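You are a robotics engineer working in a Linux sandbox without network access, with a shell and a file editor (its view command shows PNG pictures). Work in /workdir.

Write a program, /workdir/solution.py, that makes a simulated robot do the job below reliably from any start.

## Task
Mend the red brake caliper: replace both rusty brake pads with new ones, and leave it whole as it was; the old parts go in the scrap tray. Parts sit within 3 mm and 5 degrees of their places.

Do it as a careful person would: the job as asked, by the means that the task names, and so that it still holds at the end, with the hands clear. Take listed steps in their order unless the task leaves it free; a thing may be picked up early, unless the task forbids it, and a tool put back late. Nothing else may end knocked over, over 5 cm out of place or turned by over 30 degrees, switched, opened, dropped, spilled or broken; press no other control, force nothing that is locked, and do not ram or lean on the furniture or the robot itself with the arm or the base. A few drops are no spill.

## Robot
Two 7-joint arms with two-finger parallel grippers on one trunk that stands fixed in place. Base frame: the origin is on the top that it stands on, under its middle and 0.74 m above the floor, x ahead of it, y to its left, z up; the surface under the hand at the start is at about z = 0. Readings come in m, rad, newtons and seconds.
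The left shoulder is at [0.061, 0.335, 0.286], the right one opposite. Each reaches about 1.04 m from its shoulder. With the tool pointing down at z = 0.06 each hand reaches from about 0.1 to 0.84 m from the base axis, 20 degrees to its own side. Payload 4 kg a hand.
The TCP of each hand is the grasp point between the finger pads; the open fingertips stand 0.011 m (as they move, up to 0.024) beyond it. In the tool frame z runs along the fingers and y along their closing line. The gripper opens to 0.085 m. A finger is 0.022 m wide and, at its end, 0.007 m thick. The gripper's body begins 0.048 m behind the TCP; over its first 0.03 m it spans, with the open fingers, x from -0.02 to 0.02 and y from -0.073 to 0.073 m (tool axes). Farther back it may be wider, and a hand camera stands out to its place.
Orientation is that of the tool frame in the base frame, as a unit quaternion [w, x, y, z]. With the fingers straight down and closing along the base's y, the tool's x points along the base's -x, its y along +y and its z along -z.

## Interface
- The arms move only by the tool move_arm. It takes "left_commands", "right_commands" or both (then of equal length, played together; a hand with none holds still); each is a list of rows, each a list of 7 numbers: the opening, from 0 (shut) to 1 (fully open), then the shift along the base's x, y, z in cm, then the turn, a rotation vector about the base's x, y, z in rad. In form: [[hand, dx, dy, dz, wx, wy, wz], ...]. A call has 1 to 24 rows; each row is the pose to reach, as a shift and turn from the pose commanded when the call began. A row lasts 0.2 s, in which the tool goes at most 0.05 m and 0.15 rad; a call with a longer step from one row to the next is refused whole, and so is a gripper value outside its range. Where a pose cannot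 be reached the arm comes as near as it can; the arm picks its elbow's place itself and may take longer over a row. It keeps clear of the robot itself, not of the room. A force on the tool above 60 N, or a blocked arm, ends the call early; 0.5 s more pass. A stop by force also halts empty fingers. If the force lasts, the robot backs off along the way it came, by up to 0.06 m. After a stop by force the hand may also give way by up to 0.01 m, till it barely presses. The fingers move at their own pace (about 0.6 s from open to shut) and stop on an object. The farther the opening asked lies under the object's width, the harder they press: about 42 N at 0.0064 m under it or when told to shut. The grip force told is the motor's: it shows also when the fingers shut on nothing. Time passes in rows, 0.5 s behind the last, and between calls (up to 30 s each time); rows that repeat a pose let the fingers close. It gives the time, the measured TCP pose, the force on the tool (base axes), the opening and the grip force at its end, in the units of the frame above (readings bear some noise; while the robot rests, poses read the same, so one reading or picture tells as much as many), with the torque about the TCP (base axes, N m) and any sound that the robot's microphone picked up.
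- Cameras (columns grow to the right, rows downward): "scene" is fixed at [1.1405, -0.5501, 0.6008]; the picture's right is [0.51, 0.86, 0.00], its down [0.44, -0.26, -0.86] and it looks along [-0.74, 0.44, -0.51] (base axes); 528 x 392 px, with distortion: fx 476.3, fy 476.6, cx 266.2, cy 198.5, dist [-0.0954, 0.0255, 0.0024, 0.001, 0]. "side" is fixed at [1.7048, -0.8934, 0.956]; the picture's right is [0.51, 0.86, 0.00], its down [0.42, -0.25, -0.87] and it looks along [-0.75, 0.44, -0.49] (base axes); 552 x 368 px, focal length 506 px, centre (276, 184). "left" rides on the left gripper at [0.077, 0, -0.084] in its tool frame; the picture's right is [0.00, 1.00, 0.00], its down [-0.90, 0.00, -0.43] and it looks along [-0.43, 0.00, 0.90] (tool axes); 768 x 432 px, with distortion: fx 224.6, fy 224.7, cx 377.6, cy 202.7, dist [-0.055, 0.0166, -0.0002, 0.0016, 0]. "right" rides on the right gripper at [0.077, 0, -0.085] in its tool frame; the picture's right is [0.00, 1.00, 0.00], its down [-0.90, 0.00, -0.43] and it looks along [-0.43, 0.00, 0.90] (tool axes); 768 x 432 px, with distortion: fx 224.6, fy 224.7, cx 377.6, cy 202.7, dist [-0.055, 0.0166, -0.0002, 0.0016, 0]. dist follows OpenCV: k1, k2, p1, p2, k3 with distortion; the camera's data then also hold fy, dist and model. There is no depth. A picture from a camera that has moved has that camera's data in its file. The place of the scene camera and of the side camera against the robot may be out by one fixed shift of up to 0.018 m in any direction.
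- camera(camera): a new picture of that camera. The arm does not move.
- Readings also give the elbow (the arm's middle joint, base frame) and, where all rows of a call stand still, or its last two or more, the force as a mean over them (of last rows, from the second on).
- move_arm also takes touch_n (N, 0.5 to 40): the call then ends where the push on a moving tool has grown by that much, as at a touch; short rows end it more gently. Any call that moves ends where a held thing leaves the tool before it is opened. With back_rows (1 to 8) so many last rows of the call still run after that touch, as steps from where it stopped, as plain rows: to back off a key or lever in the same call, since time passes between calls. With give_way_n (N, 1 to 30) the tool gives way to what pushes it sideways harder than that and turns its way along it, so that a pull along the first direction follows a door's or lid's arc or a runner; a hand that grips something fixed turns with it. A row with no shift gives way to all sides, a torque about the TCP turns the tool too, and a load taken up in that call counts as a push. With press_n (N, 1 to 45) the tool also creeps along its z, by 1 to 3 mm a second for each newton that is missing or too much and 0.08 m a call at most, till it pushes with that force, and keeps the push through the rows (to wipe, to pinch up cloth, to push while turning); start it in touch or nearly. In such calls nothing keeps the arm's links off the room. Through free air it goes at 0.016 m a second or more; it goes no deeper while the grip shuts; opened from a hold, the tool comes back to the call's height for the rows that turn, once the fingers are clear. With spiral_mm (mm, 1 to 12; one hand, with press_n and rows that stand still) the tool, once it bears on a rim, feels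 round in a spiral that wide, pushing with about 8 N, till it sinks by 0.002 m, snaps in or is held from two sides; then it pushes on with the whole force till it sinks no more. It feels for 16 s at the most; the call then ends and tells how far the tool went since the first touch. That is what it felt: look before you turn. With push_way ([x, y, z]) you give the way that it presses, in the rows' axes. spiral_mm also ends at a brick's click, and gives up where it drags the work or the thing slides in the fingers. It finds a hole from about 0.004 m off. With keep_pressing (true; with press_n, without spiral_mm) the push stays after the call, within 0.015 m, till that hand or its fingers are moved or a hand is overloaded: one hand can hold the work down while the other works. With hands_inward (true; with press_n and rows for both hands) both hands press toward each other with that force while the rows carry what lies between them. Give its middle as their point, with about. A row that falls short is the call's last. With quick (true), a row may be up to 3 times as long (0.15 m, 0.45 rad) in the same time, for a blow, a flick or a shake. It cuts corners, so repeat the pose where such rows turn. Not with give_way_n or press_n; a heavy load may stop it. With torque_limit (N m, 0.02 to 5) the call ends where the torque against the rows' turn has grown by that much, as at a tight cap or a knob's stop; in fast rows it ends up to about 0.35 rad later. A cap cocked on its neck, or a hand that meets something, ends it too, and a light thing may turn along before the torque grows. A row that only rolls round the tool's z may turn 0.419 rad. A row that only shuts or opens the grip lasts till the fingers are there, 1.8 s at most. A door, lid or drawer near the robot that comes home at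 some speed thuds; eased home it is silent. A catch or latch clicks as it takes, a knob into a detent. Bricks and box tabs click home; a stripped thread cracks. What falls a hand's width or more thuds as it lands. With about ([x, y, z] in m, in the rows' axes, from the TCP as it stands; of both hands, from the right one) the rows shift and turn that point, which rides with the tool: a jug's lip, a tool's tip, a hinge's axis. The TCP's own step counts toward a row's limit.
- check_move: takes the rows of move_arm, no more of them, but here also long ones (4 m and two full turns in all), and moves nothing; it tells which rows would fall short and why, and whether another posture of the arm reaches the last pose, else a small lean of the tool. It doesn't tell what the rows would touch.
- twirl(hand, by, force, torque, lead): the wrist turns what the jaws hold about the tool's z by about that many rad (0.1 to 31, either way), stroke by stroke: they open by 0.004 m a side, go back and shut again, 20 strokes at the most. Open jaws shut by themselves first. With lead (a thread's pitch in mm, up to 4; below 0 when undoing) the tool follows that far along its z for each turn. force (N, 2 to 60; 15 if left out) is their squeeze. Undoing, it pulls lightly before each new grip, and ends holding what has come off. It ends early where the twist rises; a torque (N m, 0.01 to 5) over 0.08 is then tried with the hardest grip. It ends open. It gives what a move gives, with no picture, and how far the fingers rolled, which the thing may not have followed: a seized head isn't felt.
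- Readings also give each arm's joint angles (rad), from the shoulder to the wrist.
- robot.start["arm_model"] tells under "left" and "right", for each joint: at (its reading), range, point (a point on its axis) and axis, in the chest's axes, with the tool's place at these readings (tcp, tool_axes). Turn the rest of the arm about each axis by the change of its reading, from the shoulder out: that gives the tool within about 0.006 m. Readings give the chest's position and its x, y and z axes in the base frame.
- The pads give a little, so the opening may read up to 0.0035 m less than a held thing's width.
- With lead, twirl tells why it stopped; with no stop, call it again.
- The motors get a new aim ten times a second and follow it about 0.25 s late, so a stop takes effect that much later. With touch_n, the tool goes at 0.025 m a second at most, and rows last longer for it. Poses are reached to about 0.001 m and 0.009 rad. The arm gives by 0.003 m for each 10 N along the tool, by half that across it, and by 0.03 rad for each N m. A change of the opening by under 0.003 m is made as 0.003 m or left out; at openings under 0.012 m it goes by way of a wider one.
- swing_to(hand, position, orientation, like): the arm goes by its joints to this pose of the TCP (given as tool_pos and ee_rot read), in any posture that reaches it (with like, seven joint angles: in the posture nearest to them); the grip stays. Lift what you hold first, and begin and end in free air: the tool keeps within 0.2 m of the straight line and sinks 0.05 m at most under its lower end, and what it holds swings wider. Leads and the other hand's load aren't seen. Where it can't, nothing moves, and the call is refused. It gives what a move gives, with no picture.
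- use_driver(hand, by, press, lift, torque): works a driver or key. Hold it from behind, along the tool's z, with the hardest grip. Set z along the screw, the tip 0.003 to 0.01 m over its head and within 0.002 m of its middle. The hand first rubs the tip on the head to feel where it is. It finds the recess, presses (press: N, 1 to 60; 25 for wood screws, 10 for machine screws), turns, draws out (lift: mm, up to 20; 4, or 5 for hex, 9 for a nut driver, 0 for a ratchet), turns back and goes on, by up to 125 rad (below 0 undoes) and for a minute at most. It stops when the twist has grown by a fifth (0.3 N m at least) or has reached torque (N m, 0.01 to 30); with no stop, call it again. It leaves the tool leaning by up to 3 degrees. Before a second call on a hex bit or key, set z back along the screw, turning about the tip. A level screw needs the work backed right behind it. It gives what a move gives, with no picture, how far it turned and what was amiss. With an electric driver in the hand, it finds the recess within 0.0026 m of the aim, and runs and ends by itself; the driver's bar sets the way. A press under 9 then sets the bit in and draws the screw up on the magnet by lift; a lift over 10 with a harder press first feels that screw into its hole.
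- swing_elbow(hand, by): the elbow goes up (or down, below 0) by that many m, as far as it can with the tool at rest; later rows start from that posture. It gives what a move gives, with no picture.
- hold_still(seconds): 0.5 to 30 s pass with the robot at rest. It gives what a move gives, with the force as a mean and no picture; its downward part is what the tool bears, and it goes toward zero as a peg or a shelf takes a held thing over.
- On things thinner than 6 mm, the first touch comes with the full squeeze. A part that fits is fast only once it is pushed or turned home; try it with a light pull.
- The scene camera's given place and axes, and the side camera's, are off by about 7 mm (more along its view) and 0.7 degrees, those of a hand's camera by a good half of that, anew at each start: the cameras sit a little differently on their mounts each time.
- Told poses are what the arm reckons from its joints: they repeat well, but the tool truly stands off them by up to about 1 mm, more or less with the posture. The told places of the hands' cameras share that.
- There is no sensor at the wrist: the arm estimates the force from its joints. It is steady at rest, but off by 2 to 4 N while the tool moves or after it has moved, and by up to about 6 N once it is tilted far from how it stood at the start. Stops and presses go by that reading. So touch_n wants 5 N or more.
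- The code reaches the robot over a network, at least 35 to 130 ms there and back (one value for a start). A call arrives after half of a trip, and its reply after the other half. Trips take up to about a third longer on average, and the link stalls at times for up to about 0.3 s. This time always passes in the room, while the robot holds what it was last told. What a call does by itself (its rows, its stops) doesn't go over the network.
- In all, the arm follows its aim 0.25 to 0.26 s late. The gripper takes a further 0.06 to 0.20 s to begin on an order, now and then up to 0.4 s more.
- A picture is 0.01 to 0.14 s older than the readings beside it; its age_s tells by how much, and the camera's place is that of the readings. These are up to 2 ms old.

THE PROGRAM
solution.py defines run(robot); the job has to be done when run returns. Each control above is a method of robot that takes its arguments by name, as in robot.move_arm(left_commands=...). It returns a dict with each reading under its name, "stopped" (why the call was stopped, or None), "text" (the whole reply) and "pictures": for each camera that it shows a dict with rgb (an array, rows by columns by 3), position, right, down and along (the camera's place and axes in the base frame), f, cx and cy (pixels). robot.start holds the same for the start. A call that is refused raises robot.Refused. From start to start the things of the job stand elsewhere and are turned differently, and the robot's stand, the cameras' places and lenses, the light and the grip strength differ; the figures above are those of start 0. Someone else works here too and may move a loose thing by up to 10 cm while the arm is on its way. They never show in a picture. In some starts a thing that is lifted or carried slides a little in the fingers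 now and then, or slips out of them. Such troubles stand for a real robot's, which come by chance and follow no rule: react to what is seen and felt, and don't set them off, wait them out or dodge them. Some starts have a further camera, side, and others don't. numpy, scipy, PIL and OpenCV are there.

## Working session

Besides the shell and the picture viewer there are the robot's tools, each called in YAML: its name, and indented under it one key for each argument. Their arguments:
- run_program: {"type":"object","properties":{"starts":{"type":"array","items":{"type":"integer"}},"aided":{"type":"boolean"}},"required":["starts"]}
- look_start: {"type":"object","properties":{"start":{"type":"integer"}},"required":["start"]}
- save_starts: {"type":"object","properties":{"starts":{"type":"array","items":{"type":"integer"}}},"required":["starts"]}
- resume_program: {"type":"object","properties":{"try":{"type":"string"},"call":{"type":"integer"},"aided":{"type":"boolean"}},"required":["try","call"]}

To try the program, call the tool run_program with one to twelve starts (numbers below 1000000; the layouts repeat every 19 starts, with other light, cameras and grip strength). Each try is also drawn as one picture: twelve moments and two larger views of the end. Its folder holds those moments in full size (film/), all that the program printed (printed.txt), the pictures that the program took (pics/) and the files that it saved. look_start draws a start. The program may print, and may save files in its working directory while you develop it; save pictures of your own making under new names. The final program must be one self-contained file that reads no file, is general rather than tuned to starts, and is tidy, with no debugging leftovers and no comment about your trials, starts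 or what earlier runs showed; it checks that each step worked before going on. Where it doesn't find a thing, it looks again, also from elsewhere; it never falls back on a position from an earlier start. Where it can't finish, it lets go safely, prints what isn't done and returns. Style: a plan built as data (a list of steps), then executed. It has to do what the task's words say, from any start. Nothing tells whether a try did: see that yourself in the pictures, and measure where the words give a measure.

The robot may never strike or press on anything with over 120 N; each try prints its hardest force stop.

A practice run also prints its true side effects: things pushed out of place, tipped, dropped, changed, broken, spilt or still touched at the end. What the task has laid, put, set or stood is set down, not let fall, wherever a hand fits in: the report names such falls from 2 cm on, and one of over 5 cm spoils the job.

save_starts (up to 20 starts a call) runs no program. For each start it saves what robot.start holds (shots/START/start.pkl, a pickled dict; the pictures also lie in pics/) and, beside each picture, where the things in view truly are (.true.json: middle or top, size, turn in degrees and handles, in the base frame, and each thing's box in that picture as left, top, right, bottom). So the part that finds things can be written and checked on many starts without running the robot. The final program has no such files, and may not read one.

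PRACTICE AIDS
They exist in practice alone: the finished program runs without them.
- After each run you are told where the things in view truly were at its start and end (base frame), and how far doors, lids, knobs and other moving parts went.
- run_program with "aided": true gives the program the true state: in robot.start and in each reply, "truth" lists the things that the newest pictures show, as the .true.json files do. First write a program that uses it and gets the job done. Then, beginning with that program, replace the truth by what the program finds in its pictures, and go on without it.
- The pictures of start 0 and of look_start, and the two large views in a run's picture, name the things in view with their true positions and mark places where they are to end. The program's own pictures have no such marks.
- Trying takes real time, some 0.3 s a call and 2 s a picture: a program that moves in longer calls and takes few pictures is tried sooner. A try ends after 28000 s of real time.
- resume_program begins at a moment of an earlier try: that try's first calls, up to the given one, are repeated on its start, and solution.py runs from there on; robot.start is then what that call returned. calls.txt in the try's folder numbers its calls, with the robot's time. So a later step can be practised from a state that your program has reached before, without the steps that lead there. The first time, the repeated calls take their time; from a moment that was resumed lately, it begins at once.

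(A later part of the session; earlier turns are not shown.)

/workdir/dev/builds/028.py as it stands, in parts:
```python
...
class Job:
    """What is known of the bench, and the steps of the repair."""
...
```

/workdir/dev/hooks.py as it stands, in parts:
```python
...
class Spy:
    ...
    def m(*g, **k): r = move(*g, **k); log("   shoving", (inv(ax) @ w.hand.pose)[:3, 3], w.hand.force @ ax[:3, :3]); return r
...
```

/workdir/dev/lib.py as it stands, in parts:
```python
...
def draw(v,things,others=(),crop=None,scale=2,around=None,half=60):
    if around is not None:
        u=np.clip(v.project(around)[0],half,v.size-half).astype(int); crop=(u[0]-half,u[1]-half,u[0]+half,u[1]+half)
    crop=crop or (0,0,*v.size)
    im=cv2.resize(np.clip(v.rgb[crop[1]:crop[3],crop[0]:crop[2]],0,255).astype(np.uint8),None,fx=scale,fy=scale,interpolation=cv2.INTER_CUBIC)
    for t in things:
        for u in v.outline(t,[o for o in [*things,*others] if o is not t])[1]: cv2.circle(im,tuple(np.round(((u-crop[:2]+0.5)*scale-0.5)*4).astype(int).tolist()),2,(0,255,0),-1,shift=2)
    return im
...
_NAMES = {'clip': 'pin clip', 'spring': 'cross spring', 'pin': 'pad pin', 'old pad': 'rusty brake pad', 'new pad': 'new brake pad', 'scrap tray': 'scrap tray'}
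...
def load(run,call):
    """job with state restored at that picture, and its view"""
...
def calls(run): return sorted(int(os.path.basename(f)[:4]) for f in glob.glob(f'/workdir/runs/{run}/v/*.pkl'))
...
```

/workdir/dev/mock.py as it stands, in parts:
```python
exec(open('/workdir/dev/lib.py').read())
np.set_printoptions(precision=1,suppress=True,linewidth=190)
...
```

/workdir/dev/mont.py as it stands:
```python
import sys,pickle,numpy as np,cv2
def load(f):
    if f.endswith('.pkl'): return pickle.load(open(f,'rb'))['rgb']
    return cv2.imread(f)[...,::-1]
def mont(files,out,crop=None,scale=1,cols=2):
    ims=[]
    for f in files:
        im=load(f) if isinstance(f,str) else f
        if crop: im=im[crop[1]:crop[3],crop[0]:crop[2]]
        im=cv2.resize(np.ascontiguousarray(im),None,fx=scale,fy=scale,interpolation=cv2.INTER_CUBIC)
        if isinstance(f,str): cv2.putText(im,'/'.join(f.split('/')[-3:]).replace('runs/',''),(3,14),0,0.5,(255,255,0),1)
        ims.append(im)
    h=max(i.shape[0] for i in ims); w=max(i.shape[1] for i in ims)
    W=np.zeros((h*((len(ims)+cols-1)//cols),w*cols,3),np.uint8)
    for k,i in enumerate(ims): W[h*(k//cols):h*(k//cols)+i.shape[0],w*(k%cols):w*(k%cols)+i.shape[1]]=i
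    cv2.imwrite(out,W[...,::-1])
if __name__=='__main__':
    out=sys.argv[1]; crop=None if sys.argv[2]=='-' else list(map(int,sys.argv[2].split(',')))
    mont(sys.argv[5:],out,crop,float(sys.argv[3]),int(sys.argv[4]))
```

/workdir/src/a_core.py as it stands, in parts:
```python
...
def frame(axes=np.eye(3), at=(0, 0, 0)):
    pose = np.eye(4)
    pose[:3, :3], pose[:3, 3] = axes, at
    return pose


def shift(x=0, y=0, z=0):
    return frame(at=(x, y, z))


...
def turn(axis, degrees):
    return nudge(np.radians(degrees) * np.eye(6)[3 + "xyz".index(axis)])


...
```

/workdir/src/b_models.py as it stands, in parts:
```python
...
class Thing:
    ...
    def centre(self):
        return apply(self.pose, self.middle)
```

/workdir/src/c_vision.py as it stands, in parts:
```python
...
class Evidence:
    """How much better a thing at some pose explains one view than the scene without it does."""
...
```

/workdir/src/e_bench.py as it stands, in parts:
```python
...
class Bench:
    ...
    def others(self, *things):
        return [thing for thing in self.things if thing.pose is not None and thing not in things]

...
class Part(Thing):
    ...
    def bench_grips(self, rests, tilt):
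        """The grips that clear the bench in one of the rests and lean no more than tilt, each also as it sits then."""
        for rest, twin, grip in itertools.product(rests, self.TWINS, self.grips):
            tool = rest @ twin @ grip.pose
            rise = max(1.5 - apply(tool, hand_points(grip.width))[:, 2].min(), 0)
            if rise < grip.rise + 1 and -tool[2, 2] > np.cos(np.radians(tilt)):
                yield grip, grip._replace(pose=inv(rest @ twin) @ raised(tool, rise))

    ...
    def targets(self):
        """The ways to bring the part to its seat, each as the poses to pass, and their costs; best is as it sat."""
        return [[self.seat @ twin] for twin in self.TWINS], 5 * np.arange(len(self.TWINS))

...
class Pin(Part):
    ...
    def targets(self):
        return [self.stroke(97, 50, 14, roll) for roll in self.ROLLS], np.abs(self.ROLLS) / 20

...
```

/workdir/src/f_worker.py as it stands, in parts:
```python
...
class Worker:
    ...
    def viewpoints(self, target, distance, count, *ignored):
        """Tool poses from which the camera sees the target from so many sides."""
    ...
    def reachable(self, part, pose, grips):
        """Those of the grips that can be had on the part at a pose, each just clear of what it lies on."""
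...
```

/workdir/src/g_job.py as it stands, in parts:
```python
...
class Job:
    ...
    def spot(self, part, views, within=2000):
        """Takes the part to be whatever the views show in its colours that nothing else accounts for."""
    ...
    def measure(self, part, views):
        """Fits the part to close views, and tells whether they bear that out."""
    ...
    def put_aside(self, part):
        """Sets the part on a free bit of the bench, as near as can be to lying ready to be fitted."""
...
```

```bash
cd /workdir && awk '/^pull the clip/{n++} n==6' /tmp/a.txt | cut -c1-150; awk '/^pull the clip/{n++} n==3' /tmp/a.txt | cut -c1-150; grep -n "def put_aside" -A32 dev/builds/028.py | head -60; grep -n "def spots" -A18 dev/builds/028.py; for r in 026_start5 026_start8 026_start9 027_start126 027_start122; do grep -m1 "choose grip" runs/$r/log.txt | cut -c1-170; done
```

```text
pull the clip off
   none
   grip [ 9.5  0.  24.5] w 20 c 0.0 z [-0.5  0.  -0.9] goal [ 600. -240.    3.] z [ 0.7  0.4 -0.5] strain 0.0 1.0s
draw the first pin
   grip [51.  0. 17.] w 11 c 0.0 z [-0.  0. -1.] goal [ 472.  -162.5   96. ] z [-0.  0. -1.] strain 0.0 0.0s
   grip [23.5  0.  17. ] w 6 c 0.0 z [-0. -0. -1.] goal [ 507.  -162.5   96. ] z [-0.  0. -1.] strain 0.0 0.0s
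   grip [23.5  0.  17. ] w 6 c 0.0 z [-0. -0. -1.] goal [ 340.  -200.2    4.4] z [-0. -0. -1.] strain 0.1 0.3s
draw the second pin
   grip [51.  0. 17.] w 11 c 0.0 z [-0.  0. -1.] goal [ 472.  -107.5   96. ] z [-0.  0. -1.] strain 0.0 0.0s
   grip [23.5 -0.  17. ] w 6 c 0.0 z [-0. -0. -1.] goal [ 507.  -107.5   96. ] z [-0.  0. -1.] strain 0.0 0.0s
   grip [23.5 -0.  17. ] w 6 c 0.0 z [-0. -0. -1.] goal [280.2 -60.    4.4] z [ 0.  0. -1.] strain 0.0 0.2s
lift the spring off
   grip [ 0.  0. 34.] w 14 c 0.0 z [-0.  0. -1.] goal [ 620. -100.    0.] z [-0.  0. -1.] strain 0.0 0.5s
scrap the first old pad
   grip [ 4.  0. 57.] w 8 c 0.0 z [-0. -0. -1.] goal [ 729.1 -181.6   14. ] z [ 0.6  0.4 -0.7] strain 0.0 0.1s
scrap the second old pad
   grip [ 4.  0. 57.] w 8 c 0.0 z [ 0.  0. -1.] goal [ 794.3 -153.6   14. ] z [ 0.6  0.4 -0.7] strain 0.0 0.3s
fit the first new pad
   grip [ 7.5  1.5 56.9] w 15 c 1.5 z [ 0.  -0.1 -1. ] goal [ 496. -135.   40.] z [ 0.   0.1 -1. ] strain 0.0 0.0s
fit the second new pad
   grip [ 7.5  1.5 56.9] w 15 c 0.4 z [ 0.  -0.1 -1. ] goal [ 444. -135.   40.] z [ 0.  -0.1 -1. ] strain 0.0 0.0s
put the spring back
   grip [ 0.  0. 34.] w 14 c 0.0 z [-0.  0. -1.] goal [ 470. -135.   84.] z [-0.  0. -1.] strain 0.0 0.0s
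push the first pin home
   grip [ 3.2  0.  22. ] w 6 c 0.0 z [ 0. -0. -1.] goal [ 569.  -162.5   96. ] z [-0.  0. -1.] strain 0.0 0.0s
   grip [68. -2. 18.] w 0 c 0.0 z [-0.  0. -1.] goal [ 518.  -162.5   96. ] z [-0.  0. -1.] strain 0.0 0.0s
push the second pin home
   grip [ 3.2  0.  22. ] w 6 c 0.0 z [ 0. -0. -1.] goal [ 569.  -107.5   96. ] z [-0.  0. -1.] strain 0.0 0.0s
   grip [68. -2. 18.] w 0 c 0.0 z [-0.  0. -1.] goal [ 518.  -107.5   96. ] z [-0.  0. -1.] strain 0.0 0.0s
snap the clip on
   grip [20.5  0.  24.5] w 20 c 0.4 z [ 0.7  0.4 -0.5] goal [ 429. -135.  106.] z [ 0.5 -0.  -0.9] strain 0.2 0.1s
start 5 rows 2768 cpu 33
pull the clip off
   grip [ 9.5  0.  24.5] w 20 c 0.0 z [ 0.5 -0.  -0.9] goal [340.  80.   3.] z [ 0.4  0.7 -0.5] strain 0.8 6.4s
draw the first pin
   grip [51.  0. 17.] w 11 c 0.2 z [-0.  0. -1.] goal [528.  162.5  96. ] z [-0.  0. -1.] strain 0.0 0.0s
   grip [23.5  0.  17. ] w 6 c 0.2 z [-0.  0. -1.] goal [493.  162.5  96. ] z [-0.  0. -1.] strain 0.0 0.0s
   grip [23.5  0.  17. ] w 6 c 0.0 z [-0.  0. -1.] goal [660.  200.2   4.4] z [ 0.  0. -1.] strain 0.0 0.6s
draw the second pin
   grip [51.  0. 17.] w 11 c 0.2 z [-0.  0. -1.] goal [528.  107.5  96. ] z [-0.  0. -1.] strain 0.0 0.0s
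   grip [23.5  0.  17. ] w 6 c 0.2 z [-0.  0. -1.] goal [493.  107.5  96. ] z [-0.  0. -1.] strain 0.0 0.0s
   grip [23.5  0.  17. ] w 6 c 0.0 z [-0.  0. -1.] goal [400.  220.2   4.4] z [ 0.  0. -1.] strain 0.0 0.5s
lift the spring off
   grip [ 0.  0. 34.] w 14 c 0.0 z [-0.  0. -1.] goal [260.  20.   0.] z [-0.  0. -1.] strain 0.0 1.5s
scrap the first old pad
   grip [ 4.  0. 57.] w 8 c 0.0 z [ 0.  0. -1.] goal [270.8 295.6  14. ] z [-0.2  0.7 -0.7] strain 0.0 0.2s
scrap the second old pad
   grip [ 4.  0. 57.] w 8 c 0.0 z [-0. -0. -1.] goal [190.8 210.2   6. ] z [-0.7 -0.2 -0.7] strain 0.0 0.4s
fit the first new pad
   grip [ 7.5  0.  57. ] w 15 c 0.0 z [-0. -0. -1.] goal [504. 135.  40.] z [ 0.  0. -1.] strain 0.0 0.0s
fit the second new pad
   none
   grip [ 6.4  0.  40.6] w 76 c 1.5 z [ 0.3 -0.  -0.9] goal [520.  272.5   0. ] z [-0.  -0.3 -0.9] strain 0.0 0.7s
   grip [ 7.5  0.  57. ] w 15 c 0.0 z [-0.  0. -1.] goal [556. 135.  40.] z [-0. -0. -1.] strain 0.0 0.0s
put the spring back
   grip [ 0.  0. 34.] w 14 c 0.0 z [-0. -0. -1.] goal [530. 135.  84.] z [-0. -0. -1.] strain 0.0 0.0s
push the first pin home
   grip [ 3.2  0.  22. ] w 6 c 0.2 z [ 0.  0. -1.] goal [431.  162.5  96. ] z [-0.  0. -1.] strain 0.0 0.1s
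   grip [68.  2. 18.] w 0 c 0.2 z [-0. -0. -1.] goal [482.  162.5  96. ] z [-0.  0. -1.] strain 0.0 0.0s
push the second pin home
   grip [ 3.2  0.  22. ] w 6 c 0.2 z [-0.  0. -1.] goal [431.  107.5  96. ] z [-0.  0. -1.] strain 0.0 0.1s
   grip [68.  2. 18.] w 0 c 0.2 z [-0. -0. -1.] goal [482.  107.5  96. ] z [-0.  0. -1.] strain 0.0 0.0s
snap the clip on
   grip [18.5  0.  25.9] w 20 c 2.6 z [ 0.5  0.8 -0.3] goal [571. 135. 106.] z [ 0.3 -0.  -0.9] strain 0.0 0.0s
start 6 rows 2821 cpu 17
1421:    def put_aside(self, part):
1422-        """Sets the part on a free bit of the bench: so that it can be fitted from there, or else stood up."""
1423-        worker = self.worker
1424-        righting = list(part.bench_grips())
1425-        fitting = [worker.pair(part, [grip], *part.targets()) for grip in righting if grip.exact]
1426-        fitting = [choice.grip._replace(cost=choice.cost) for choice in fitting if choice]
1427-
1428-        def is_handy(goal):
1429-            jogs = [shift(*goal[:3, 3] + (x, y, 0)) @ turn("z", x * y / 9) @ frame(goal[:3, :3]) for x in (-6, 6) for y in (-6, 6)]
1430-            return all(any(worker.reachable(part, jog, wanted)) for jog in jogs)
1431-
1432-        for wanted, rest in (fitting, part.rests[0]), *itertools.product((righting, part.grips), part.rests[::-1]):
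1433-            goals, costs = self.bench.spots(part, rest, self.caliper.centre, worker.hand.shoulder)
1434-            if not wanted or not len(goals):
1435-                continue
1436-            costs = (costs + np.min([grip.cost + worker.hand.strain(goals @ grip.pose) for grip in wanted], 0)
1437-                     + 3 * (not worker.held) * (norm(goals[:, :2, 3] - part.pose[:2, 3], axis=1) < 25))
1438-            choice = worker.choose(part, part.grips, goals[:, None], costs, True, is_handy)
1439-            if choice:
1440-                self.take(part, choice.grip)
1441-                worker.go(hover(choice.goal @ worker.grip.pose))
1442-                return worker.set_down(choice.goal)
1443-        raise Mishap(f"there is no way to move the {part.name}")
1444-
1445-    def scrap(self, pad):
1446-        """Leans the pad into a clear part of the tray and lets it slide off the fingers."""
1447-        worker, goals, costs = self.worker, [], []
1448-        if not worker.held:
1449-            self.track_tray(worker.look(self.tray.centre, 230, 1, self.tray))
1450-        for x, y, yaw, side in itertools.product(range(-40, 41, 10), (-12, 0, 12), range(0, 360, 30), SIDES):
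1451-            flat = shift(x, y, 4) @ turn("z", yaw) @ pad.rests[1 + (side < 0)]
1452-            margin = (np.array([81, 61]) - np.abs(apply(flat, pad.corners)[:, :2])).min()
1453-            crowding = sum(max(0, 80 - norm(apply(self.tray.pose, (x, y, 5)) - other.centre)) for other in self.in_tray())
760:    def spots(self, part, rest, near, shoulder):
761-        """Poses within reach in which the part would rest well clear of everything, and a cost for each."""
762-        openness, reach = self.distance(self.free), norm(self.grid[..., :2] - shoulder[:2], axis=-1)
763-        room = np.minimum(openness - 25, self.distance(~self.footprints(self.others(part))))
764-        places = self.grid[::4, ::4][((room > 30) & (reach < 900))[::4, ::4]]
765-        ways = np.linspace(places, near, 16)[:12]
766-        costs = (norm(ways[0, :, :2] - near[:2], axis=1) / 150 + np.maximum(reach[self.cells(places)] - 780, 0) / 80
767-                 + np.maximum(130 - openness[self.cells(ways)].min(0), 0) / 50)
768-        best = np.argsort(costs)[:600]
769-        turns = np.array([turn("z", yaw) @ rest @ twin for yaw in range(0, 360, 15) for twin in part.TWINS])
770-        poses = (np.array([shift(*place) for place in places[best]]).reshape(-1, 1, 4, 4) @ turns).reshape(-1, 4, 4)
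771-        least = room[self.cells(apply(poses, part.hull))].min(1)
772-        costs = np.repeat(costs[best], len(turns)) + np.clip(50 - least, 0, None) / 20
773-        return poses[least > 18], costs[least > 18]
774-
775-
776-# ---------------------------------------------------------------------------------------- parts
777-
778-# The tool's pose in the part's frame, the part's width there, the opening to come with, how far the
  28   75.6   choose grip [ 9.5 -0.  24.5] [-5.   0.  -8.7] w 20 cost 0.00 goal [ 600. -240.    3.] tool z [ 7.5  4.3 -5. ] q [-0.2  1.1  0.   2.3 -0.6 -1.3 -0.2]
  29   76.1   choose grip [ 9.5  0.  24.5] [-5.   0.  -8.7] w 20 cost 0.00 goal [360.  60.   3.] tool z [ 4.3  7.5 -5. ] q [-1.3  1.2  0.   1.4  0.7  1.4 -2.8]
  26   71.0   choose grip [ 9.5  0.  24.5] [-5.   0.  -8.7] w 20 cost 0.00 goal [680. 300.   3.] tool z [ 8.7  0.  -5. ] q [-0.1  1.1  0.   2.2 -0.1 -1.2 -0. ]
  28   77.8   choose grip [ 9.5  0.  24.5] [-5.   0.  -8.7] w 20 cost 0.00 goal [700. 260.   3.] tool z [ 8.4 -2.2 -5. ] q [ 0.   1.1  0.   2.1  0.3 -1.1  0. ]
  26   71.1   choose grip [ 9.5  0.  24.5] [-5.   0.  -8.7] w 20 cost 0.00 goal [360. 120.   3.] tool z [ 2.2  8.4 -5. ] q [-1.1  1.2  0.   1.5  0.6  1.5 -2.8]
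```

```bash
cd /workdir && for r in 026_start5 026_start8 026_start9 027_start126 027_start122 027_start130 027_start132 028_start151 028_start139; do echo $r; awk '/snap the clip/{f=1} f' runs/$r/log.txt | grep -E "choose|heard" | cut -c1-170 | head -4; done; grep -n "class Clip" -A12 dev/builds/028.py; grep -n "def bench_grips" -A10 dev/builds/028.py
```

```text
026_start5
 655 1255.7   choose grip [20.5  0.  24.5] [-5.   0.  -8.7] w 20 cost 0.36 goal [ 428.8 -134.8  106. ] tool z [ 5.   0.  -8.7] q [ 0.8  0.3  0.   2.4 -1.4  0.4 -1. ]
 681 1309.6     ! move_arm [ 410.5 -134.8  125.6] [-3.1 -3.9 21.3]  heard: snap
026_start8
 765 1389.5   choose grip [17.5 -0.  25.9] [-3.4 -0.  -9.4] w 20 cost 2.22 goal [570.6 134.8 106. ] tool z [ 3.4 -0.  -9.4] q [-0.5  0.5  0.   1.8  0.3  0.5  2.4]
 816 1472.4     ! move_arm [555.2 135.  128. ] [-4.   7.4 18.9]  heard: snap
026_start9
 597 1109.8   choose grip [18.5  0.  25.9] [-3.4  0.  -9.4] w 20 cost 0.84 goal [571.1 135.3 106. ] tool z [ 3.4 -0.  -9.4] q [-0.5  0.5  0.   1.8  0.3  0.5  2.4]
 620 1156.6     ! move_arm [553.1 135.2 133.4] [-1.5 -3.8 -0.4] touch 8 heard: snap
027_start126
 581 1106.3   choose grip [17.5 -0.  25.9] [-3.4  0.  -9.4] w 20 cost 0.80 goal [571.1 135.2 106. ] tool z [ 3.4  0.  -9.4] q [-0.5  0.5  0.   1.8  0.3  0.5  2.4]
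 606 1155.4     ! move_arm [553.6 135.1 131.9] [ 1.5 -0.2 -2.9] touch 8 heard: snap
027_start122
 725 1308.5   choose grip [18.5 -0.  25.9] [-3.4  0.  -9.4] w 20 cost 2.16 goal [571.7 135.4 106. ] tool z [ 3.4  0.  -9.4] q [-0.5  0.5  0.   1.8  0.3  0.5  2.4]
 753 1359.6     ! move_arm [554.6 135.2 132.1] [-0.2 -0.8 -2.4] touch 8 heard: snap
027_start130
 604 1133.1   choose grip [18.5 -0.  25.9] [-3.4  0.  -9.4] w 20 cost 0.80 goal [570.7 135.  106. ] tool z [ 3.4  0.  -9.4] q [-0.5  0.5  0.   1.8  0.3  0.5  2.4]
 631 1185.8     ! move_arm [553.8 134.8 130.4] [-7.   4.4 23.3]  heard: snap
027_start132
028_start151
 731 1392.3   choose grip [18.5 -0.  25.9] [-3.4  0.  -9.4] w 20 cost 0.80 goal [571.2 135.4 106. ] tool z [ 3.4  0.  -9.4] q [-0.5  0.5  0.   1.8  0.3  0.5  2.4]
 758 1447.5     ! move_arm [554.3 135.1 129.7] [-7.2  2.9 20.7]  heard: snap
028_start139
865:class Clip(Part):
866-    TWINS = np.eye(4), turn("z", 180)
867-    ENTRY = Entry([(-1.5, 0, 30), (-1.5, 0, 19), (0, 0, 19)], 12, 40, 12, "snap", len(TRIMS))
868-
869-    def __init__(self, name):
870-        grips = [Grip(reach_for((0, 0, 8), turn("y", -lean), yaw, 19), 20, 27, 12, cost + (yaw != 0), lean < 50)
871-                 for lean, cost in ((30, 0), (20, 0.8), (45, 0.4), (0, 1), (65, 2), (90, 2), (120, 2)) for yaw in (0, 180)]
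872-        super().__init__(name, clip_shape(), grips, [turn("y", 90)])
873-
874-
875-class Spring(Part):
876-    TWINS = np.eye(4), turn("z", 180)
877-    ENTRY = Entry([(0, 0, 30), (0, 0, 12)], 0, 0, 1.8, "", len(TRIMS))
810:    def bench_grips(self):
811-        """The grips as they can be had on the part when it rests on the bench in its handiest way."""
812-        for twin, grip in itertools.product(self.TWINS, self.grips):
813-            tool = self.rests[0] @ twin @ grip.pose
814-            rise = max(1.5 - apply(tool, hand_points(grip.width))[:, 2].min(), 0)
815-            if rise < grip.rise + 1:
816-                yield grip._replace(pose=inv(self.rests[0] @ twin) @ raised(tool, rise))
817-
818-    def is_at(self, pose, millimetres, degrees):
819-        return any(norm(apply(pose @ twin, self.middle) - self.centre) < millimetres
820-                   and norm(gap(pose @ twin, self.pose)[3:]) < np.radians(degrees) for twin in self.TWINS)
```

```bash
cd /workdir && cat > dev/e25.py <<'E'
exec(open('/workdir/dev/lib.py').read())
run=sys.argv[1]; cs=calls(run); 
import collections
d=pickle.load(open(f'/workdir/runs/{run}/step0.pkl','rb'))
c=[c for c in cs if c>d['calls']][1]
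job,v=load(run,c); w=job.worker; part=job.parts['clip']
class Stop(Exception): pass
def take(p,g): raise Stop
job.take=take
p0=w.pair; cnt=collections.Counter()
def pair(part,grips,goals,costs=0,loosely=False,is_good=None):
    if is_good:
        g0=is_good
        def is_good(goal):
            r=g0(goal); cnt[r]+=1; 
            if cnt[False]<8: print('  good?',goal[:3,3],Rotation.from_matrix(goal[:3,:3]).as_euler('ZXY',True),r,len(w.viewpoints(goal[:3,3],170,2,part)))
            return r
    t=time.time(); r=p0(part,grips,goals,costs,loosely,is_good)
    if loosely: print('stage',r and (r.grip.pose[:3,3],r.goal[:3,3],r.cost),cnt,time.time()-t)
    return r
w.pair=pair
for g,s in part.bench_grips([part.rests[0]],75):
    if g.exact: ch=p0(part,[s],*part.targets()); print(g.pose[:3,3],s.pose[:3,3],g.cost,ch and ch.cost)
try: job.put_aside(part)
except Stop: pass
E
python3 dev/e25.py 026_start5 2>&1 | cut -c1-170
```

```text
[-9.5   0.   24.45] [-20.18   0.    24.45] 0 0.15675048549775847
[-6.5   0.   25.85] [-18.11   0.    25.85] 0.8 0.8
[ 9.5  -0.   24.45] [20.18  0.   24.45] 0 5.156750485497758
[ 6.5  -0.   25.85] [18.11  0.   25.85] 0.8 0.8
  good? [ 600. -240.    3.] [ 30.   0. -90.] False 2
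  good? [ 860. -280.    3.] [ 15.   0. -90.] False 2
  good? [ 900. -240.    3.] [ 30.   0. -90.] False 0
  good? [ 900. -260.    3.] [ 15.   0. -90.] False 0
  good? [ 880. -280.    3.] [ 15.   0. -90.] False 0
  good? [ 620. -280.    3.] [ 15.   0. -90.] False 2
  good? [ 640. -300.    3.] [ 15.   0. -90.] False 2
stage None Counter({False: 265}) 22.28355383872986
stage (array([ 9.5 , -0.  , 24.45]), array([ 600., -240.,    3.]), np.float64(2.9828074720376847)) Counter({False: 265, True: 1}) 1.0955810546875
```

```bash
cd /workdir && cat > dev/e26.py <<'E'
exec(open('/workdir/dev/lib.py').read())
run=sys.argv[1]; cs=calls(run); 
d=pickle.load(open(f'/workdir/runs/{run}/step0.pkl','rb'))
c=[c for c in cs if c>d['calls']][1]
job,v=load(run,c); w=job.worker; part=job.parts['clip']
ready=part.rests[0]
fitting = [grip._replace(cost=choice.cost) for grip, sitting in part.bench_grips([ready], 75) if grip.exact and (choice := w.pair(part, [sitting], *part.targets()))]
goal=shift(600,-240,0)@turn('z',30)@ready@part.TWINS[1]
print(goal)
for goal in (shift(600,-240,0)@turn('z',30)@ready@t for t in part.TWINS):
  for x in (-6,6):
    for y in (-6,6):
        jog=shift(*goal[:3, 3] + (x, y, 0)) @ turn("z", x * y / 9) @ frame(goal[:3, :3])
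        gs=list(w.reachable(part,jog,fitting))
        print([(g.pose[:3,3],round(g.cost,2),(lambda c:c and round(c.cost,2))(w.pair(part,[g],*part.targets()))) for g in gs])
E
python3 dev/e26.py 026_start5 2>&1 | cut -c1-170
```

```text
[[  -0.      0.5     0.87  600.  ]
 [   0.     -0.87    0.5  -240.  ]
 [   1.      0.      0.      3.  ]
 [   0.      0.      0.      1.  ]]
[]
[]
[]
[]
[]
[]
[]
[]
```

```bash
cd /workdir && sed -i "s/turn('z',30)/turn('z',210)/g" dev/e26.py && python3 dev/e26.py 026_start5 2>&1 | cut -c1-170
```

```text
[[   0.     -0.5    -0.87  600.  ]
 [  -0.      0.87   -0.5  -240.  ]
 [   1.      0.      0.      3.  ]
 [   0.      0.      0.      1.  ]]
[]
[]
[(array([-20.5 ,   0.  ,  24.45]), np.float64(0.72), np.float64(0.88))]
[]
[]
[]
[(array([20.5 ,  0.  , 24.45]), np.float64(5.72), np.float64(10.88))]
[]
```

```bash
cd /workdir && cat dev/e23.py dev/views.py dev/lq.sh dev/sum.py; echo; cat dev/e24.py | head -30
```

```text
# one measure in detail: run call name
exec(open('/workdir/dev/lib.py').read())
np.set_printoptions(precision=1)
_b,_s=best_fit,search
def best_fit(t,*a,**k): r=_b(t,*a,**k); print('   fit %.2f'%r,t.centre); return r
def search(t,*a,**k): r=_s(t,*a,**k); print('   search %.2f %.2f'%r,t.centre); return r
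ims=[]
for a in sys.argv[1:]:
    run,c,name=a.split(':'); c=int(c); C=calls(run); k=C.index(c)
    vs=[load(run,x)[1] for x in C[k-1:k+1]]; job=load(run,c)[0]; p=job.parts[name]; t=true(vs[1],p); T=1e3*np.array(t['centre'])
    print(a,'prior',p.centre,'true',T,t['tilt']); print(job.measure(p,vs),p.centre)
    ims+=[draw(v,[p],job.bench.others(p),around=T,half=90,scale=2) for v in vs]
W=4; ims+=[ims[0]*0]*(-len(ims)%W)
from PIL import Image
Image.fromarray(np.vstack([np.hstack(ims[i:i+W]) for i in range(0,len(ims),W)])).save('/tmp/m.png')
# views.py "run:from:to:part" ... : crops around the true place of the part in each picture of the range
exec(open('/workdir/dev/lib.py').read())
ims=[]; H=int(os.environ.get('H',70)); W=int(os.environ.get('W',7)); SC=float(os.environ.get('SC',1.4))
for a in sys.argv[1:]:
    run,c0,c1,name=a.split(':')[:4]; ref=None
    for c in [c for c in calls(run) if int(c0)<=c<=int(c1)]:
        job,v=load(run,c); p=job.parts[name]
        if ref is not None: p.pose=shift(*ref-p.middle)
        elif len(a.split(':'))>4: p.pose=shift(*np.array(eval(a.split(':')[4]))-p.middle)
        t=true(v,p)
        if t and ref is None: ref=1e3*np.array(t['centre'])
        if ref is None: continue
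        im=draw(v,[],around=ref,half=H,scale=SC); cv2.putText(im,f'{c} {norm(v.pose[:3,3]-ref):.0f}',(3,14),0,0.45,(255,255,0),1); ims.append(im)
ims+=[ims[0]*0]*(-len(ims)%W)
from PIL import Image
Image.fromarray(np.vstack([np.hstack(ims[i:i+W]) for i in range(0,len(ims),W)])).save('/tmp/m.png')
#!/bin/bash
# lq.sh run from to [include-regex]
awk -v a=$2 -v b=$3 '$1>=a && $1<=b' /workdir/runs/$1/log.txt | grep -E "${4:-measure|choose|grasped|MISHAP|release|INJECTED|REFUSED|=====|slow}" | sed -E 's/ +/ /g; s/\[ /[/g; s/ \]/]/g; s/^ ?([0-9]+) [0-9.]+/\1/; s/move_arm //; s/(first|second) //; s/true yaw/ty/; s/([0-9]{2,})\.[0-9]*/\1/g; s/ q \[.*//' | cut -c1-${W:-130} | uniq -f1 -c | sed -E 's/^ +1 //'
import sys,re,glob,os
import numpy as np
CAP=int(os.environ.get('CAP',4))
def vec(s): return np.array([float(x) for x in s.split()])
for d in [d for a in sys.argv[1:] for d in sorted(glob.glob(f'/workdir/runs/{a}*'),key=lambda d:(d.split('_start')[0],int(d.split('_start')[1])))]:
    L=open(d+'/log.txt').read().split('\n'); print('##',os.path.basename(d)); steps=[]; cur='survey'; grasps=0; n={}
    for l in L:
        if '=====' in l: steps.append(grasps); grasps=0; cur=l.split('===== ')[1].split(' cpu')[0]
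        grasps+='grasped' in l
        m=re.search(r'err \[([^\]]*)\]',l); e=np.linalg.norm(vec(m.group(1))) if m else 0
        short=re.sub(r'\s+',' ',re.sub(r'ypr \[[^\]]*\]','',l))[:170]
        if any(k in l for k in ('MISHAP','REFUSED','Traceback','Error','slow','left the tool','thud','end cpu','force above','blocked')) or ('measure' in l and (e>2.5 or 'False' in l)) or (' hold ' in l and e>3):
            n[cur]=n.get(cur,0)+1
            if n[cur]<=CAP or 'end cpu' in l: print('  ',cur[-14:],'|',short)
    print('   grasps',steps[1:]+[grasps])

# merit of parts that are NOT in their seats, in close pictures of the caliper
exec(open('/workdir/dev/lib.py').read())
import re
np.set_printoptions(precision=1)
M=[]
_j=Job.judge
def judge(s,*a): r=_j(s,*a); M.append(round(float(r[0]),2)); return r
Job.judge=judge
Job.spot=lambda *a:False
for run in sys.argv[1:]:
    C=calls(run); n={}
    for l in open(f'/workdir/runs/{run}/log.txt'):
        m=re.match(r'\s*(\d+)\s+\S+\s+measure (.*?) (True|False)',l)
        if not m or int(m.group(1)) not in C: continue
        c,name=int(m.group(1)),m.group(2); k=C.index(c)
        vs=[load(run,x)[1] for x in C[k-1:k+1]]; job=load(run,c)[0]
        if norm(job.parts[name].centre-job.caliper.centre)>90: continue
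        for p in job.parts.values():
            if any(norm(1e3*np.array(t['centre'])-apply(p.seat,p.middle))<(60 if isinstance(p,Pin) else 12) for t in vs[1].truth if t['name']==[x for k_,x in _NAMES.items() if p.name.endswith(k_)][0]): continue
            if 'pad' in p.name and any(q.is_seated() for q in job.parts.values() if q is not p and q.seat is p.seat): continue
            n[p.name]=n.get(p.name,0)+1
            if n[p.name]%4!=1: continue
            old=p.pose; p.pose=p.seat; M.clear(); ok=job.measure(p,vs); print(run,c,p.name,ok,M,(inv(p.seat)@p.pose)[:3,3]); p.pose=old
```

```bash
cd /workdir && dev/lq.sh 028_start133 120 215 "find|measure|INJ|MISH|grasped" | head -24; echo; dev/lq.sh 028_start139 240 330 "find|measure|INJ|MISH|grasped" | head -24; echo; dev/lq.sh 028_start144 400 600 "find|measure|INJ|MISH|grasped" | head -24; for r in 133 139 144; do ls runs/028_start$r/v | sed 's/.pkl//; s/^0*//' | tr '\n' ' ' | cut -c1-700; echo; done
```

```text
122 grasped pin [527 -161 113] w 5.60
135 INJECTED DROP pin [422 -47 125]
137 MISHAP in go the pin slipped out of the fingers
139 find pin
147 measure pin False [414 -84 69] ypr [69 -10 0.] seat [-56 77 -26] err [-2.1 -19 28] ty -75 tilt 137
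159 measure pin True [38 -47 63] ypr [6.8 -21 0.] err [-378 17 22] ty -75 tilt 137
159 MISHAP in put_aside there is no way to move the pin
160 find pin
166 measure pin False [43 -33 56] ypr [38 -28 -0.] err [-373 31 15] ty -75 tilt 137
183 measure pin False [52 -10 57] ypr [93 13 0.] err [-364 54 16] ty -75 tilt 137

244 grasped pin [474 107 111] w 5.60
256 INJECTED DROP pin [404 107 167]
258 MISHAP in draw the pin slipped out of the fingers
260 find pin
268 measure pin False [531 96 256] ypr [-74 -57 -0.] err [90 37 245] ty 153 tilt 96
279 measure pin False [765 -48 20] ypr [-76 -5.1 0.] err [324 -107 9.6] ty 153 tilt 96
293 measure pin True [-0.7 55 89] ypr [177 -53 0.] err [-326 -106 85] ty 147 tilt 88
293 MISHAP in put_aside there is no way to move the pin
294 find pin
299 measure pin False [7.8 50 114] ypr [16 -1.7 -0.] err [-318 -111 110] ty 147 tilt 88
309 measure pin True [4.2 12 239] ypr [178 -48 0.] err [-321 -150 235] ty 147 tilt 88
319 MISHAP in grasp the fingers missed the pin
321 find pin
328 measure pin True [28 -14 344] ypr [-15 25 0.] err [-297 -176 340] ty 147 tilt 88
330 MISHAP in take the pin is not where it was

406 grasped new pad [261 -153 60] w 14
420 find new pad
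424 measure new pad True [450 -135 72] ypr [-0. 0. 0.] seat [-0. 0. 0.] err [-0.1 -0.3 0.5] ty 0.0 tilt 0
424 find spring
429 measure spring True [741 -268 20] ypr [-67 14 -15] err [1.3 -0.5 8.2] ty 113 tilt 180
441 MISHAP in grasp the fingers missed the spring
443 find spring
451 measure spring True [736 -257 19] ypr [-67 -4.3 0.9] err [0.3 0.9 7.6] ty 113 tilt 180
462 MISHAP in grasp the fingers missed the spring
464 find spring
473 measure spring True [738 -258 19] ypr [-69 -1.3 0.] 
484 MISHAP in grasp the fingers missed the spring
486 find spring
494 measure spring True [738 -259 21] ypr [-70 2.3 -4.1] err [0. -0.1 9.9] ty 111 tilt 180
506 MISHAP in grasp the fingers missed the spring
508 find spring
517 measure spring True [737 -258 19] ypr [-69 -11 -0.1] err [-0.4 0.4 7.3] ty 111 tilt 180
529 grasped spring [734 -248 40] w 13
530 INJECTED DROP spring [732 -250 66]
532 MISHAP in take the spring slipped out of the fingers
534 find spring
542 measure spring True [744 -261 14] ypr [-68 15 -3.9] err [1.3 -2.4 1.9] ty 112 tilt 142
552 MISHAP in grasp the way down is blocked
553 find spring
8 11 14 17 19 21 23 26 28 46 48 50 52 76 78 80 82 85 87 113 115 141 143 145 147 150 152 154 157 159 162 164 166 169 171 174 177 179 181 183 186 188 190 

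10 13 16 20 22 24 26 29 31 54 57 60 62 95 97 99 101 126 128 130 132 171 173 175 177 180 182 214 216 233 235 262 264 266 268 271 273 275 279 282 285 287 290 293 297 299 301 303 305 307 309 312 324 326 328 330 333 335 337 340 345 347 349 352 354 357 361 364 366 368 370 373 375 383 385 387 390 392 394 396 399 401 420 422 425 427 430 446 448 450 452 455 460 462 464 466 469 474 476 478 480 487 492 494 496 498 501 506 508 510 512 515 520 522 524 526 529 534 536 538 540 547 552 554 556 558 561 566 568 570 572 575 580 582 584 586 589 594 596 598 600 607 612 614 616 618 621 626 628 630 632 635 640 642 644 646 649 654 656 658 660 667 672 674 676 678 681 686 688 690 692 695 700 702 704 706 709 714 716 

8 11 14 18 20 22 24 26 28 51 53 55 57 60 64 66 68 70 73 75 103 105 134 136 139 141 169 171 200 202 205 207 209 225 227 229 231 234 236 238 242 244 246 248 251 253 256 271 279 282 285 287 290 294 308 310 312 314 317 321 334 344 346 348 350 354 357 360 388 390 393 395 397 422 424 427 429 432 445 447 449 451 453 467 469 471 473 476 488 490 492 494 497 511 513 515 517 520 536 538 540 542 545 555 557 559 561 563 
```

```bash
cd /workdir && cat > dev/e27.py <<'E'
# run:part:m|s:calls  -> measure or spot from the saved belief
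exec(open('/workdir/dev/lib.py').read())
np.set_printoptions(precision=1)
_s=search; LAST=[]
def search(t,*a,**k): r=_s(t,*a,**k); LAST.append(round(float(r[0]),2)); return r
_j=Job.judge; M=[]
def judge(s,*a): r=_j(s,*a); M.append(round(float(r[0]),2)); return r
Job.judge=judge
ims=[]
for a in sys.argv[1:]:
    run,name,kind,cs=a.split(':')[:4]; run=run if '_' in run else '028_start'+run; cs=[int(c) for c in cs.split(',')]
    vs=[load(run,x)[1] for x in cs]; job=load(run,cs[0])[0]; p=job.parts[name]; job.worker.held=None
    ts=[t for v in vs for t in v.truth if t['name']==[x for k,x in _NAMES.items() if name.endswith(k)][0]]
    ts=[t for t in ts if not any(norm(1e3*np.array(t['centre'])-o.centre)<6 for o in job.parts.values() if o is not p and o.pose is not None and type(o) is type(p))]
    if not ts: print(a,'not in view'); continue
    t=ts[0]; T=1e3*np.array(t['centre'])
    if len(a.split(':'))>4: p.pose=shift(*T+eval(a.split(':')[4])-p.centre)@p.pose
    prior=p.centre; LAST.clear(); M.clear(); t0=time.time()
    r=job.measure(p,vs) if kind=='m' else job.spot(p,vs)
    print(a,'prior',prior,'true',T,t['yaw'],t['tilt'],'->',r,p.centre-T,'ypr',Rotation.from_matrix(p.pose[:3,:3]).as_euler('ZYX',True),'tilt %.0f'%np.degrees(np.arccos(np.clip(p.pose[2,2],-1,1))),LAST[-3:],M,'%.0fs'%(time.time()-t0))
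    ims+=[draw(v,[p],job.bench.others(p),around=T,half=70,scale=2) for v in vs[:3]]+[np.zeros((280,280,3),np.uint8)]*max(0,3-len(vs))
W=6; ims+=[ims[0]*0]*(-len(ims)%W)
from PIL import Image
Image.fromarray(np.vstack([np.hstack(ims[i:i+W]) for i in range(0,len(ims),W)])).save('/tmp/m.png')
E
(python3 dev/e27.py "133:first pin:m:141,143,145,147" "133:first pin:s:150,152,154" "139:first pin:m:262,264,266,268" "139:first pin:s:271,273,275" "139:first pin:s:282,285,287" 144:spring:m:427,429 144:spring:m:445,447,449,451 144:spring:m:536,538,540,542 2>&1 | cut -c1-220)
```

```text
133:first pin:m:141,143,145,147 prior [411.6 -69.5 108.2] true [417. -65.  41.] -75.0 137 -> False [ -2.1 -19.4  28.9] ypr [ 69.8 -10.    0. ] tilt 10 [0.14, 0.1, 0.08] [-0.41, -2.66] 6s
133:first pin:s:150,152,154 prior [411.6 -69.5 108.2] true [417. -65.  41.] -75.0 137 -> True [392.4 147.5 -22.8] ypr [-149.6   13.3   -1.5] tilt 13 [0.39, 0.41] [] 3s
139:first pin:m:262,264,266,268 prior [379.1 117.5   4.3] true [326. 162.   4.] 147.0 88 -> True [-1.2 -0.6  0.2] ypr [54.4 -1.7  0. ] tilt 2 [0.52, 0.52, 0.51] [-1.64, 2.08] 6s
139:first pin:s:271,273,275 prior [379.1 117.5   4.3] true [326. 162.   4.] 147.0 88 -> True [ 428.1 -213.9   39.1] ypr [ 95.4  20.2 -27.3] tilt 33 [0.53, 0.55] [] 3s
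139:first pin:s:282,285,287 prior [379.1 117.5   4.3] true [326. 162.   4.] 147.0 88 -> True [ 517.5 -320.6   45.2] ypr [-100.2    0.9   28.5] tilt 29 [0.54, 0.54] [] 2s
144:spring:m:427,429 prior [ 739.4 -267.1   19.4] true [ 740. -268.   12.] 113.0 180 -> False [-0.4 -0.9 10.7] ypr [-67.8   0.8   3.6] tilt 4 [0.53, 0.53, 0.53] [0.81, 0.99] 2s
144:spring:m:445,447,449,451 prior [ 741.3 -268.5   20.2] true [ 736. -258.   12.] 113.0 180 -> True [0.3 0.9 7.6] ypr [-67.5  -4.3   0.9] tilt 4 [0.55, 0.54, 0.54] [1.19, 1.12] 4s
144:spring:m:536,538,540,542 prior [ 736.7 -260.1   45.8] true [ 743. -259.   13.] 112.0 142 -> True [ 0.  -1.1  0.4] ypr [ 112.   -36.7 -180. ] tilt 143 [0.32, 0.28, 0.28] [0.91, 1.5] 4s
```

View /tmp/m.png

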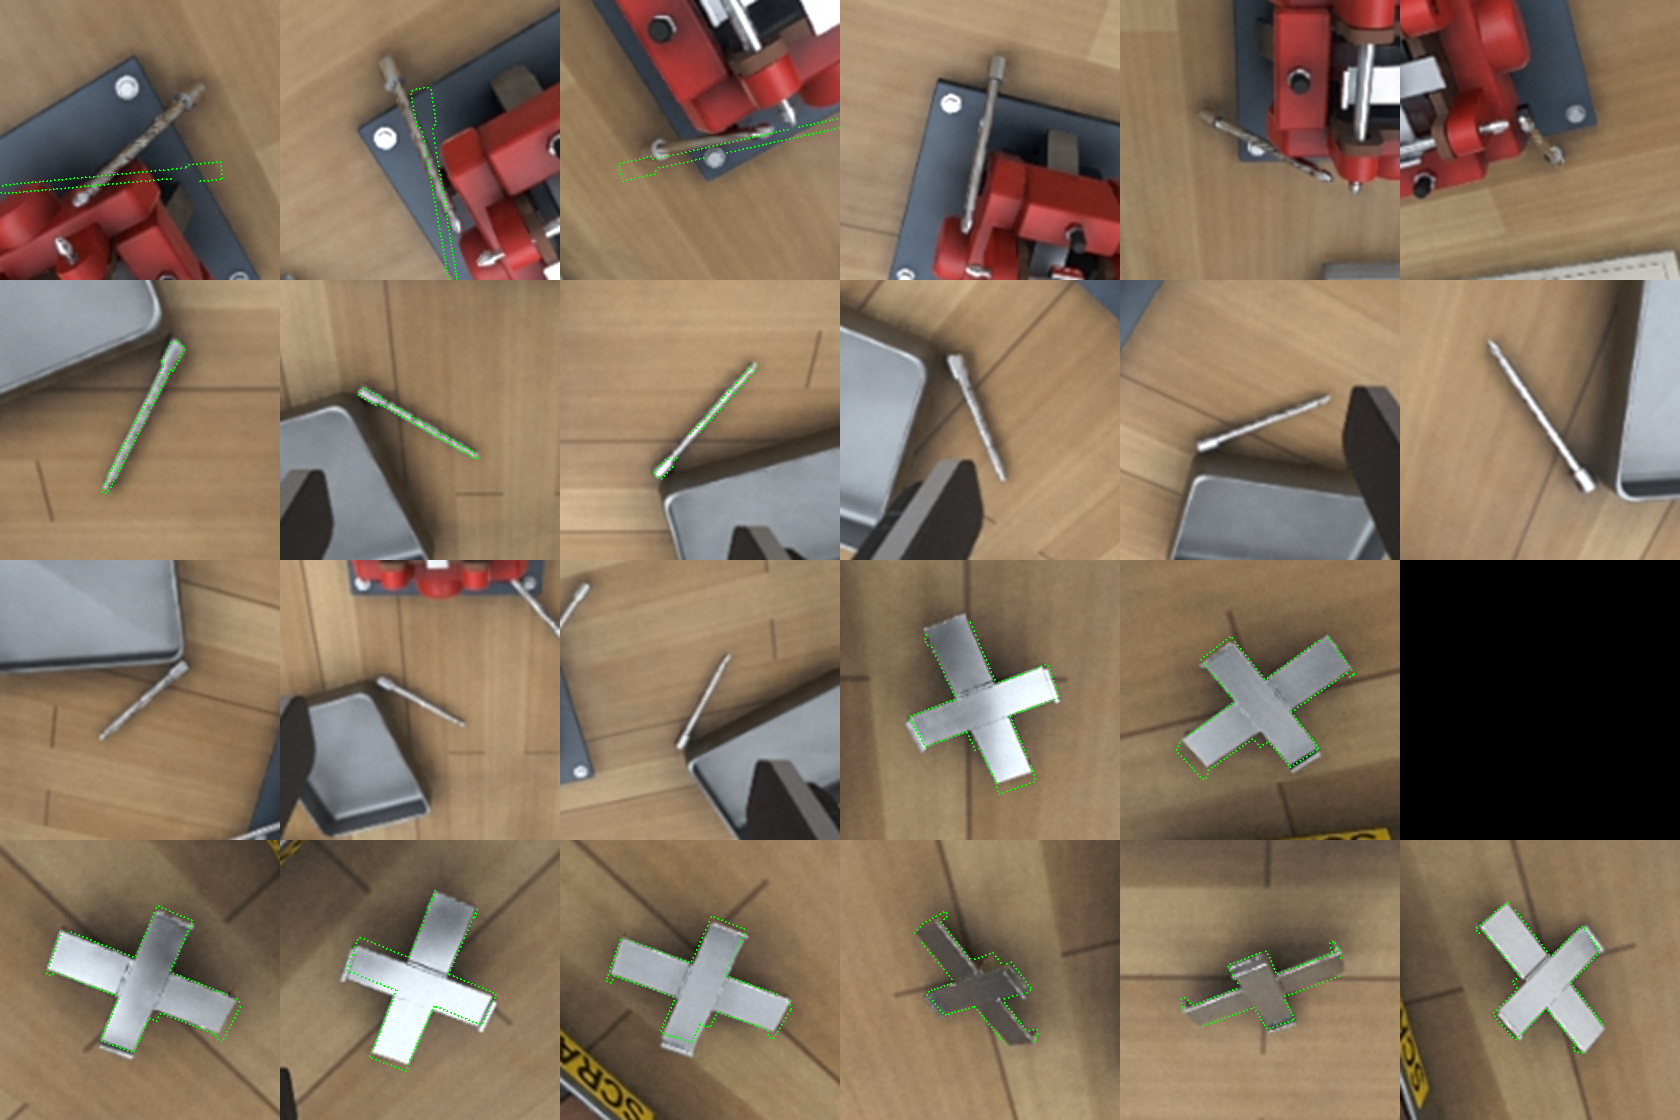

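```bash
cd /workdir && ls runs/028_start151 runs/027_start115; for d in runs/02[0-8]_*; do [ -f $d/log.txt ] && grep -E "slipped" $d/log.txt | grep -v "^$" | while read l; do c=$(echo $l | awk '{print $1}'); if ! grep -qE "^ *($((c-1))|$((c-2))|$((c-3))|$c) .*INJECTED" $d/log.txt; then echo "$d $l" | sed -E 's/ +/ /g'; fi; done; done | head -40
```

```text
runs/027_start115:
calls.txt
film
film.png
log.txt
pics
printed.txt
solution.py
start.pkl
step0.pkl
step1.pkl
step10.pkl
step11.pkl
step2.pkl
step3.pkl
step4.pkl
step5.pkl
step6.pkl
step7.pkl
step8.pkl
step9.pkl
v

runs/028_start151:
calls.txt
film
film.png
lines.pkl
log.txt
pics
printed.txt
solution.py
start.pkl
step0.pkl
step1.pkl
step10.pkl
step11.pkl
step2.pkl
step3.pkl
step4.pkl
step5.pkl
step6.pkl
step7.pkl
step8.pkl
step9.pkl
v
runs/024_start11 502 898.3 MISHAP in go the first new pad slipped out of the fingers
runs/024_start3 779 1427.5 MISHAP in perform the second new pad slipped out of the fingers
runs/024_start6 41 105.4 MISHAP in go the clip slipped out of the fingers
runs/024_start6 119 235.0 MISHAP in grasp the first pin slipped out of the fingers
runs/024_start6 133 259.5 MISHAP in grasp the first pin slipped out of the fingers
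runs/024_start6 148 284.7 MISHAP in grasp the first pin slipped out of the fingers
runs/024_start6 255 459.1 MISHAP in grasp the second pin slipped out of the fingers
runs/024_start6 574 1019.6 MISHAP in twist the first pin slipped out of the fingers
runs/025_start3 520 1012.9 MISHAP in twist the first pin slipped out of the fingers
runs/025_start8 94 206.7 MISHAP in twist the first pin slipped out of the fingers
runs/026_start8 87 188.0 MISHAP in twist the first pin slipped out of the fingers
runs/027_start119 150 319.2 MISHAP in twist the second pin slipped out of the fingers
runs/027_start132 86 193.1 MISHAP in twist the first pin slipped out of the fingers
runs/028_start139 91 206.7 MISHAP in twist the first pin slipped out of the fingers
runs/028_start141 152 314.2 MISHAP in twist the second pin slipped out of the fingers
runs/028_start141 482 996.0 MISHAP in go the second new pad slipped out of the fingers
runs/028_start147 1367 2821.5 MISHAP in perform the clip slipped out of the fingers
runs/028_start148 89 213.5 MISHAP in twist the first pin slipped out of the fingers
runs/028_start148 638 1338.9 MISHAP in twist the first pin slipped out of the fingers
runs/028_start151 637 1222.8 MISHAP in put_aside the second pin slipped out of the fingers
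```

```bash
cd /workdir && cat > dev/e28.py <<'E'
# run:part:calls -> surprise maps
exec(open('/workdir/dev/lib.py').read())
ims=[]
for a in sys.argv[1:]:
    run,name,cs=a.split(':'); run=run if '_' in run else '028_start'+run; cs=[int(c) for c in cs.split(',')]
    vs=[load(run,x)[1] for x in cs]; job=load(run,cs[0])[0]; p=job.parts[name]; job.worker.held=None
    for v in vs:
        e=Evidence(v,p,job.bench.others(p),p.centre[None],2000,job.bench.is_bare)
        s=cv2.resize(e.surprise,tuple(v.size.tolist()),interpolation=cv2.INTER_NEAREST)
        im=np.clip(v.rgb,0,255); im[s>0.2]=im[s>0.2]*0.4+np.array([255,0,255])*0.6
        ims.append(cv2.resize(im.astype(np.uint8),None,fx=0.7,fy=0.7,interpolation=cv2.INTER_AREA))
W=3; ims+=[ims[0]*0]*(-len(ims)%W)
from PIL import Image
Image.fromarray(np.vstack([np.hstack(ims[i:i+W]) for i in range(0,len(ims),W)])).save('/tmp/m.png')
E
python3 dev/e28.py "133:first pin:150,152,154" "139:first pin:271,273,275"
```

```text
(no output)
```

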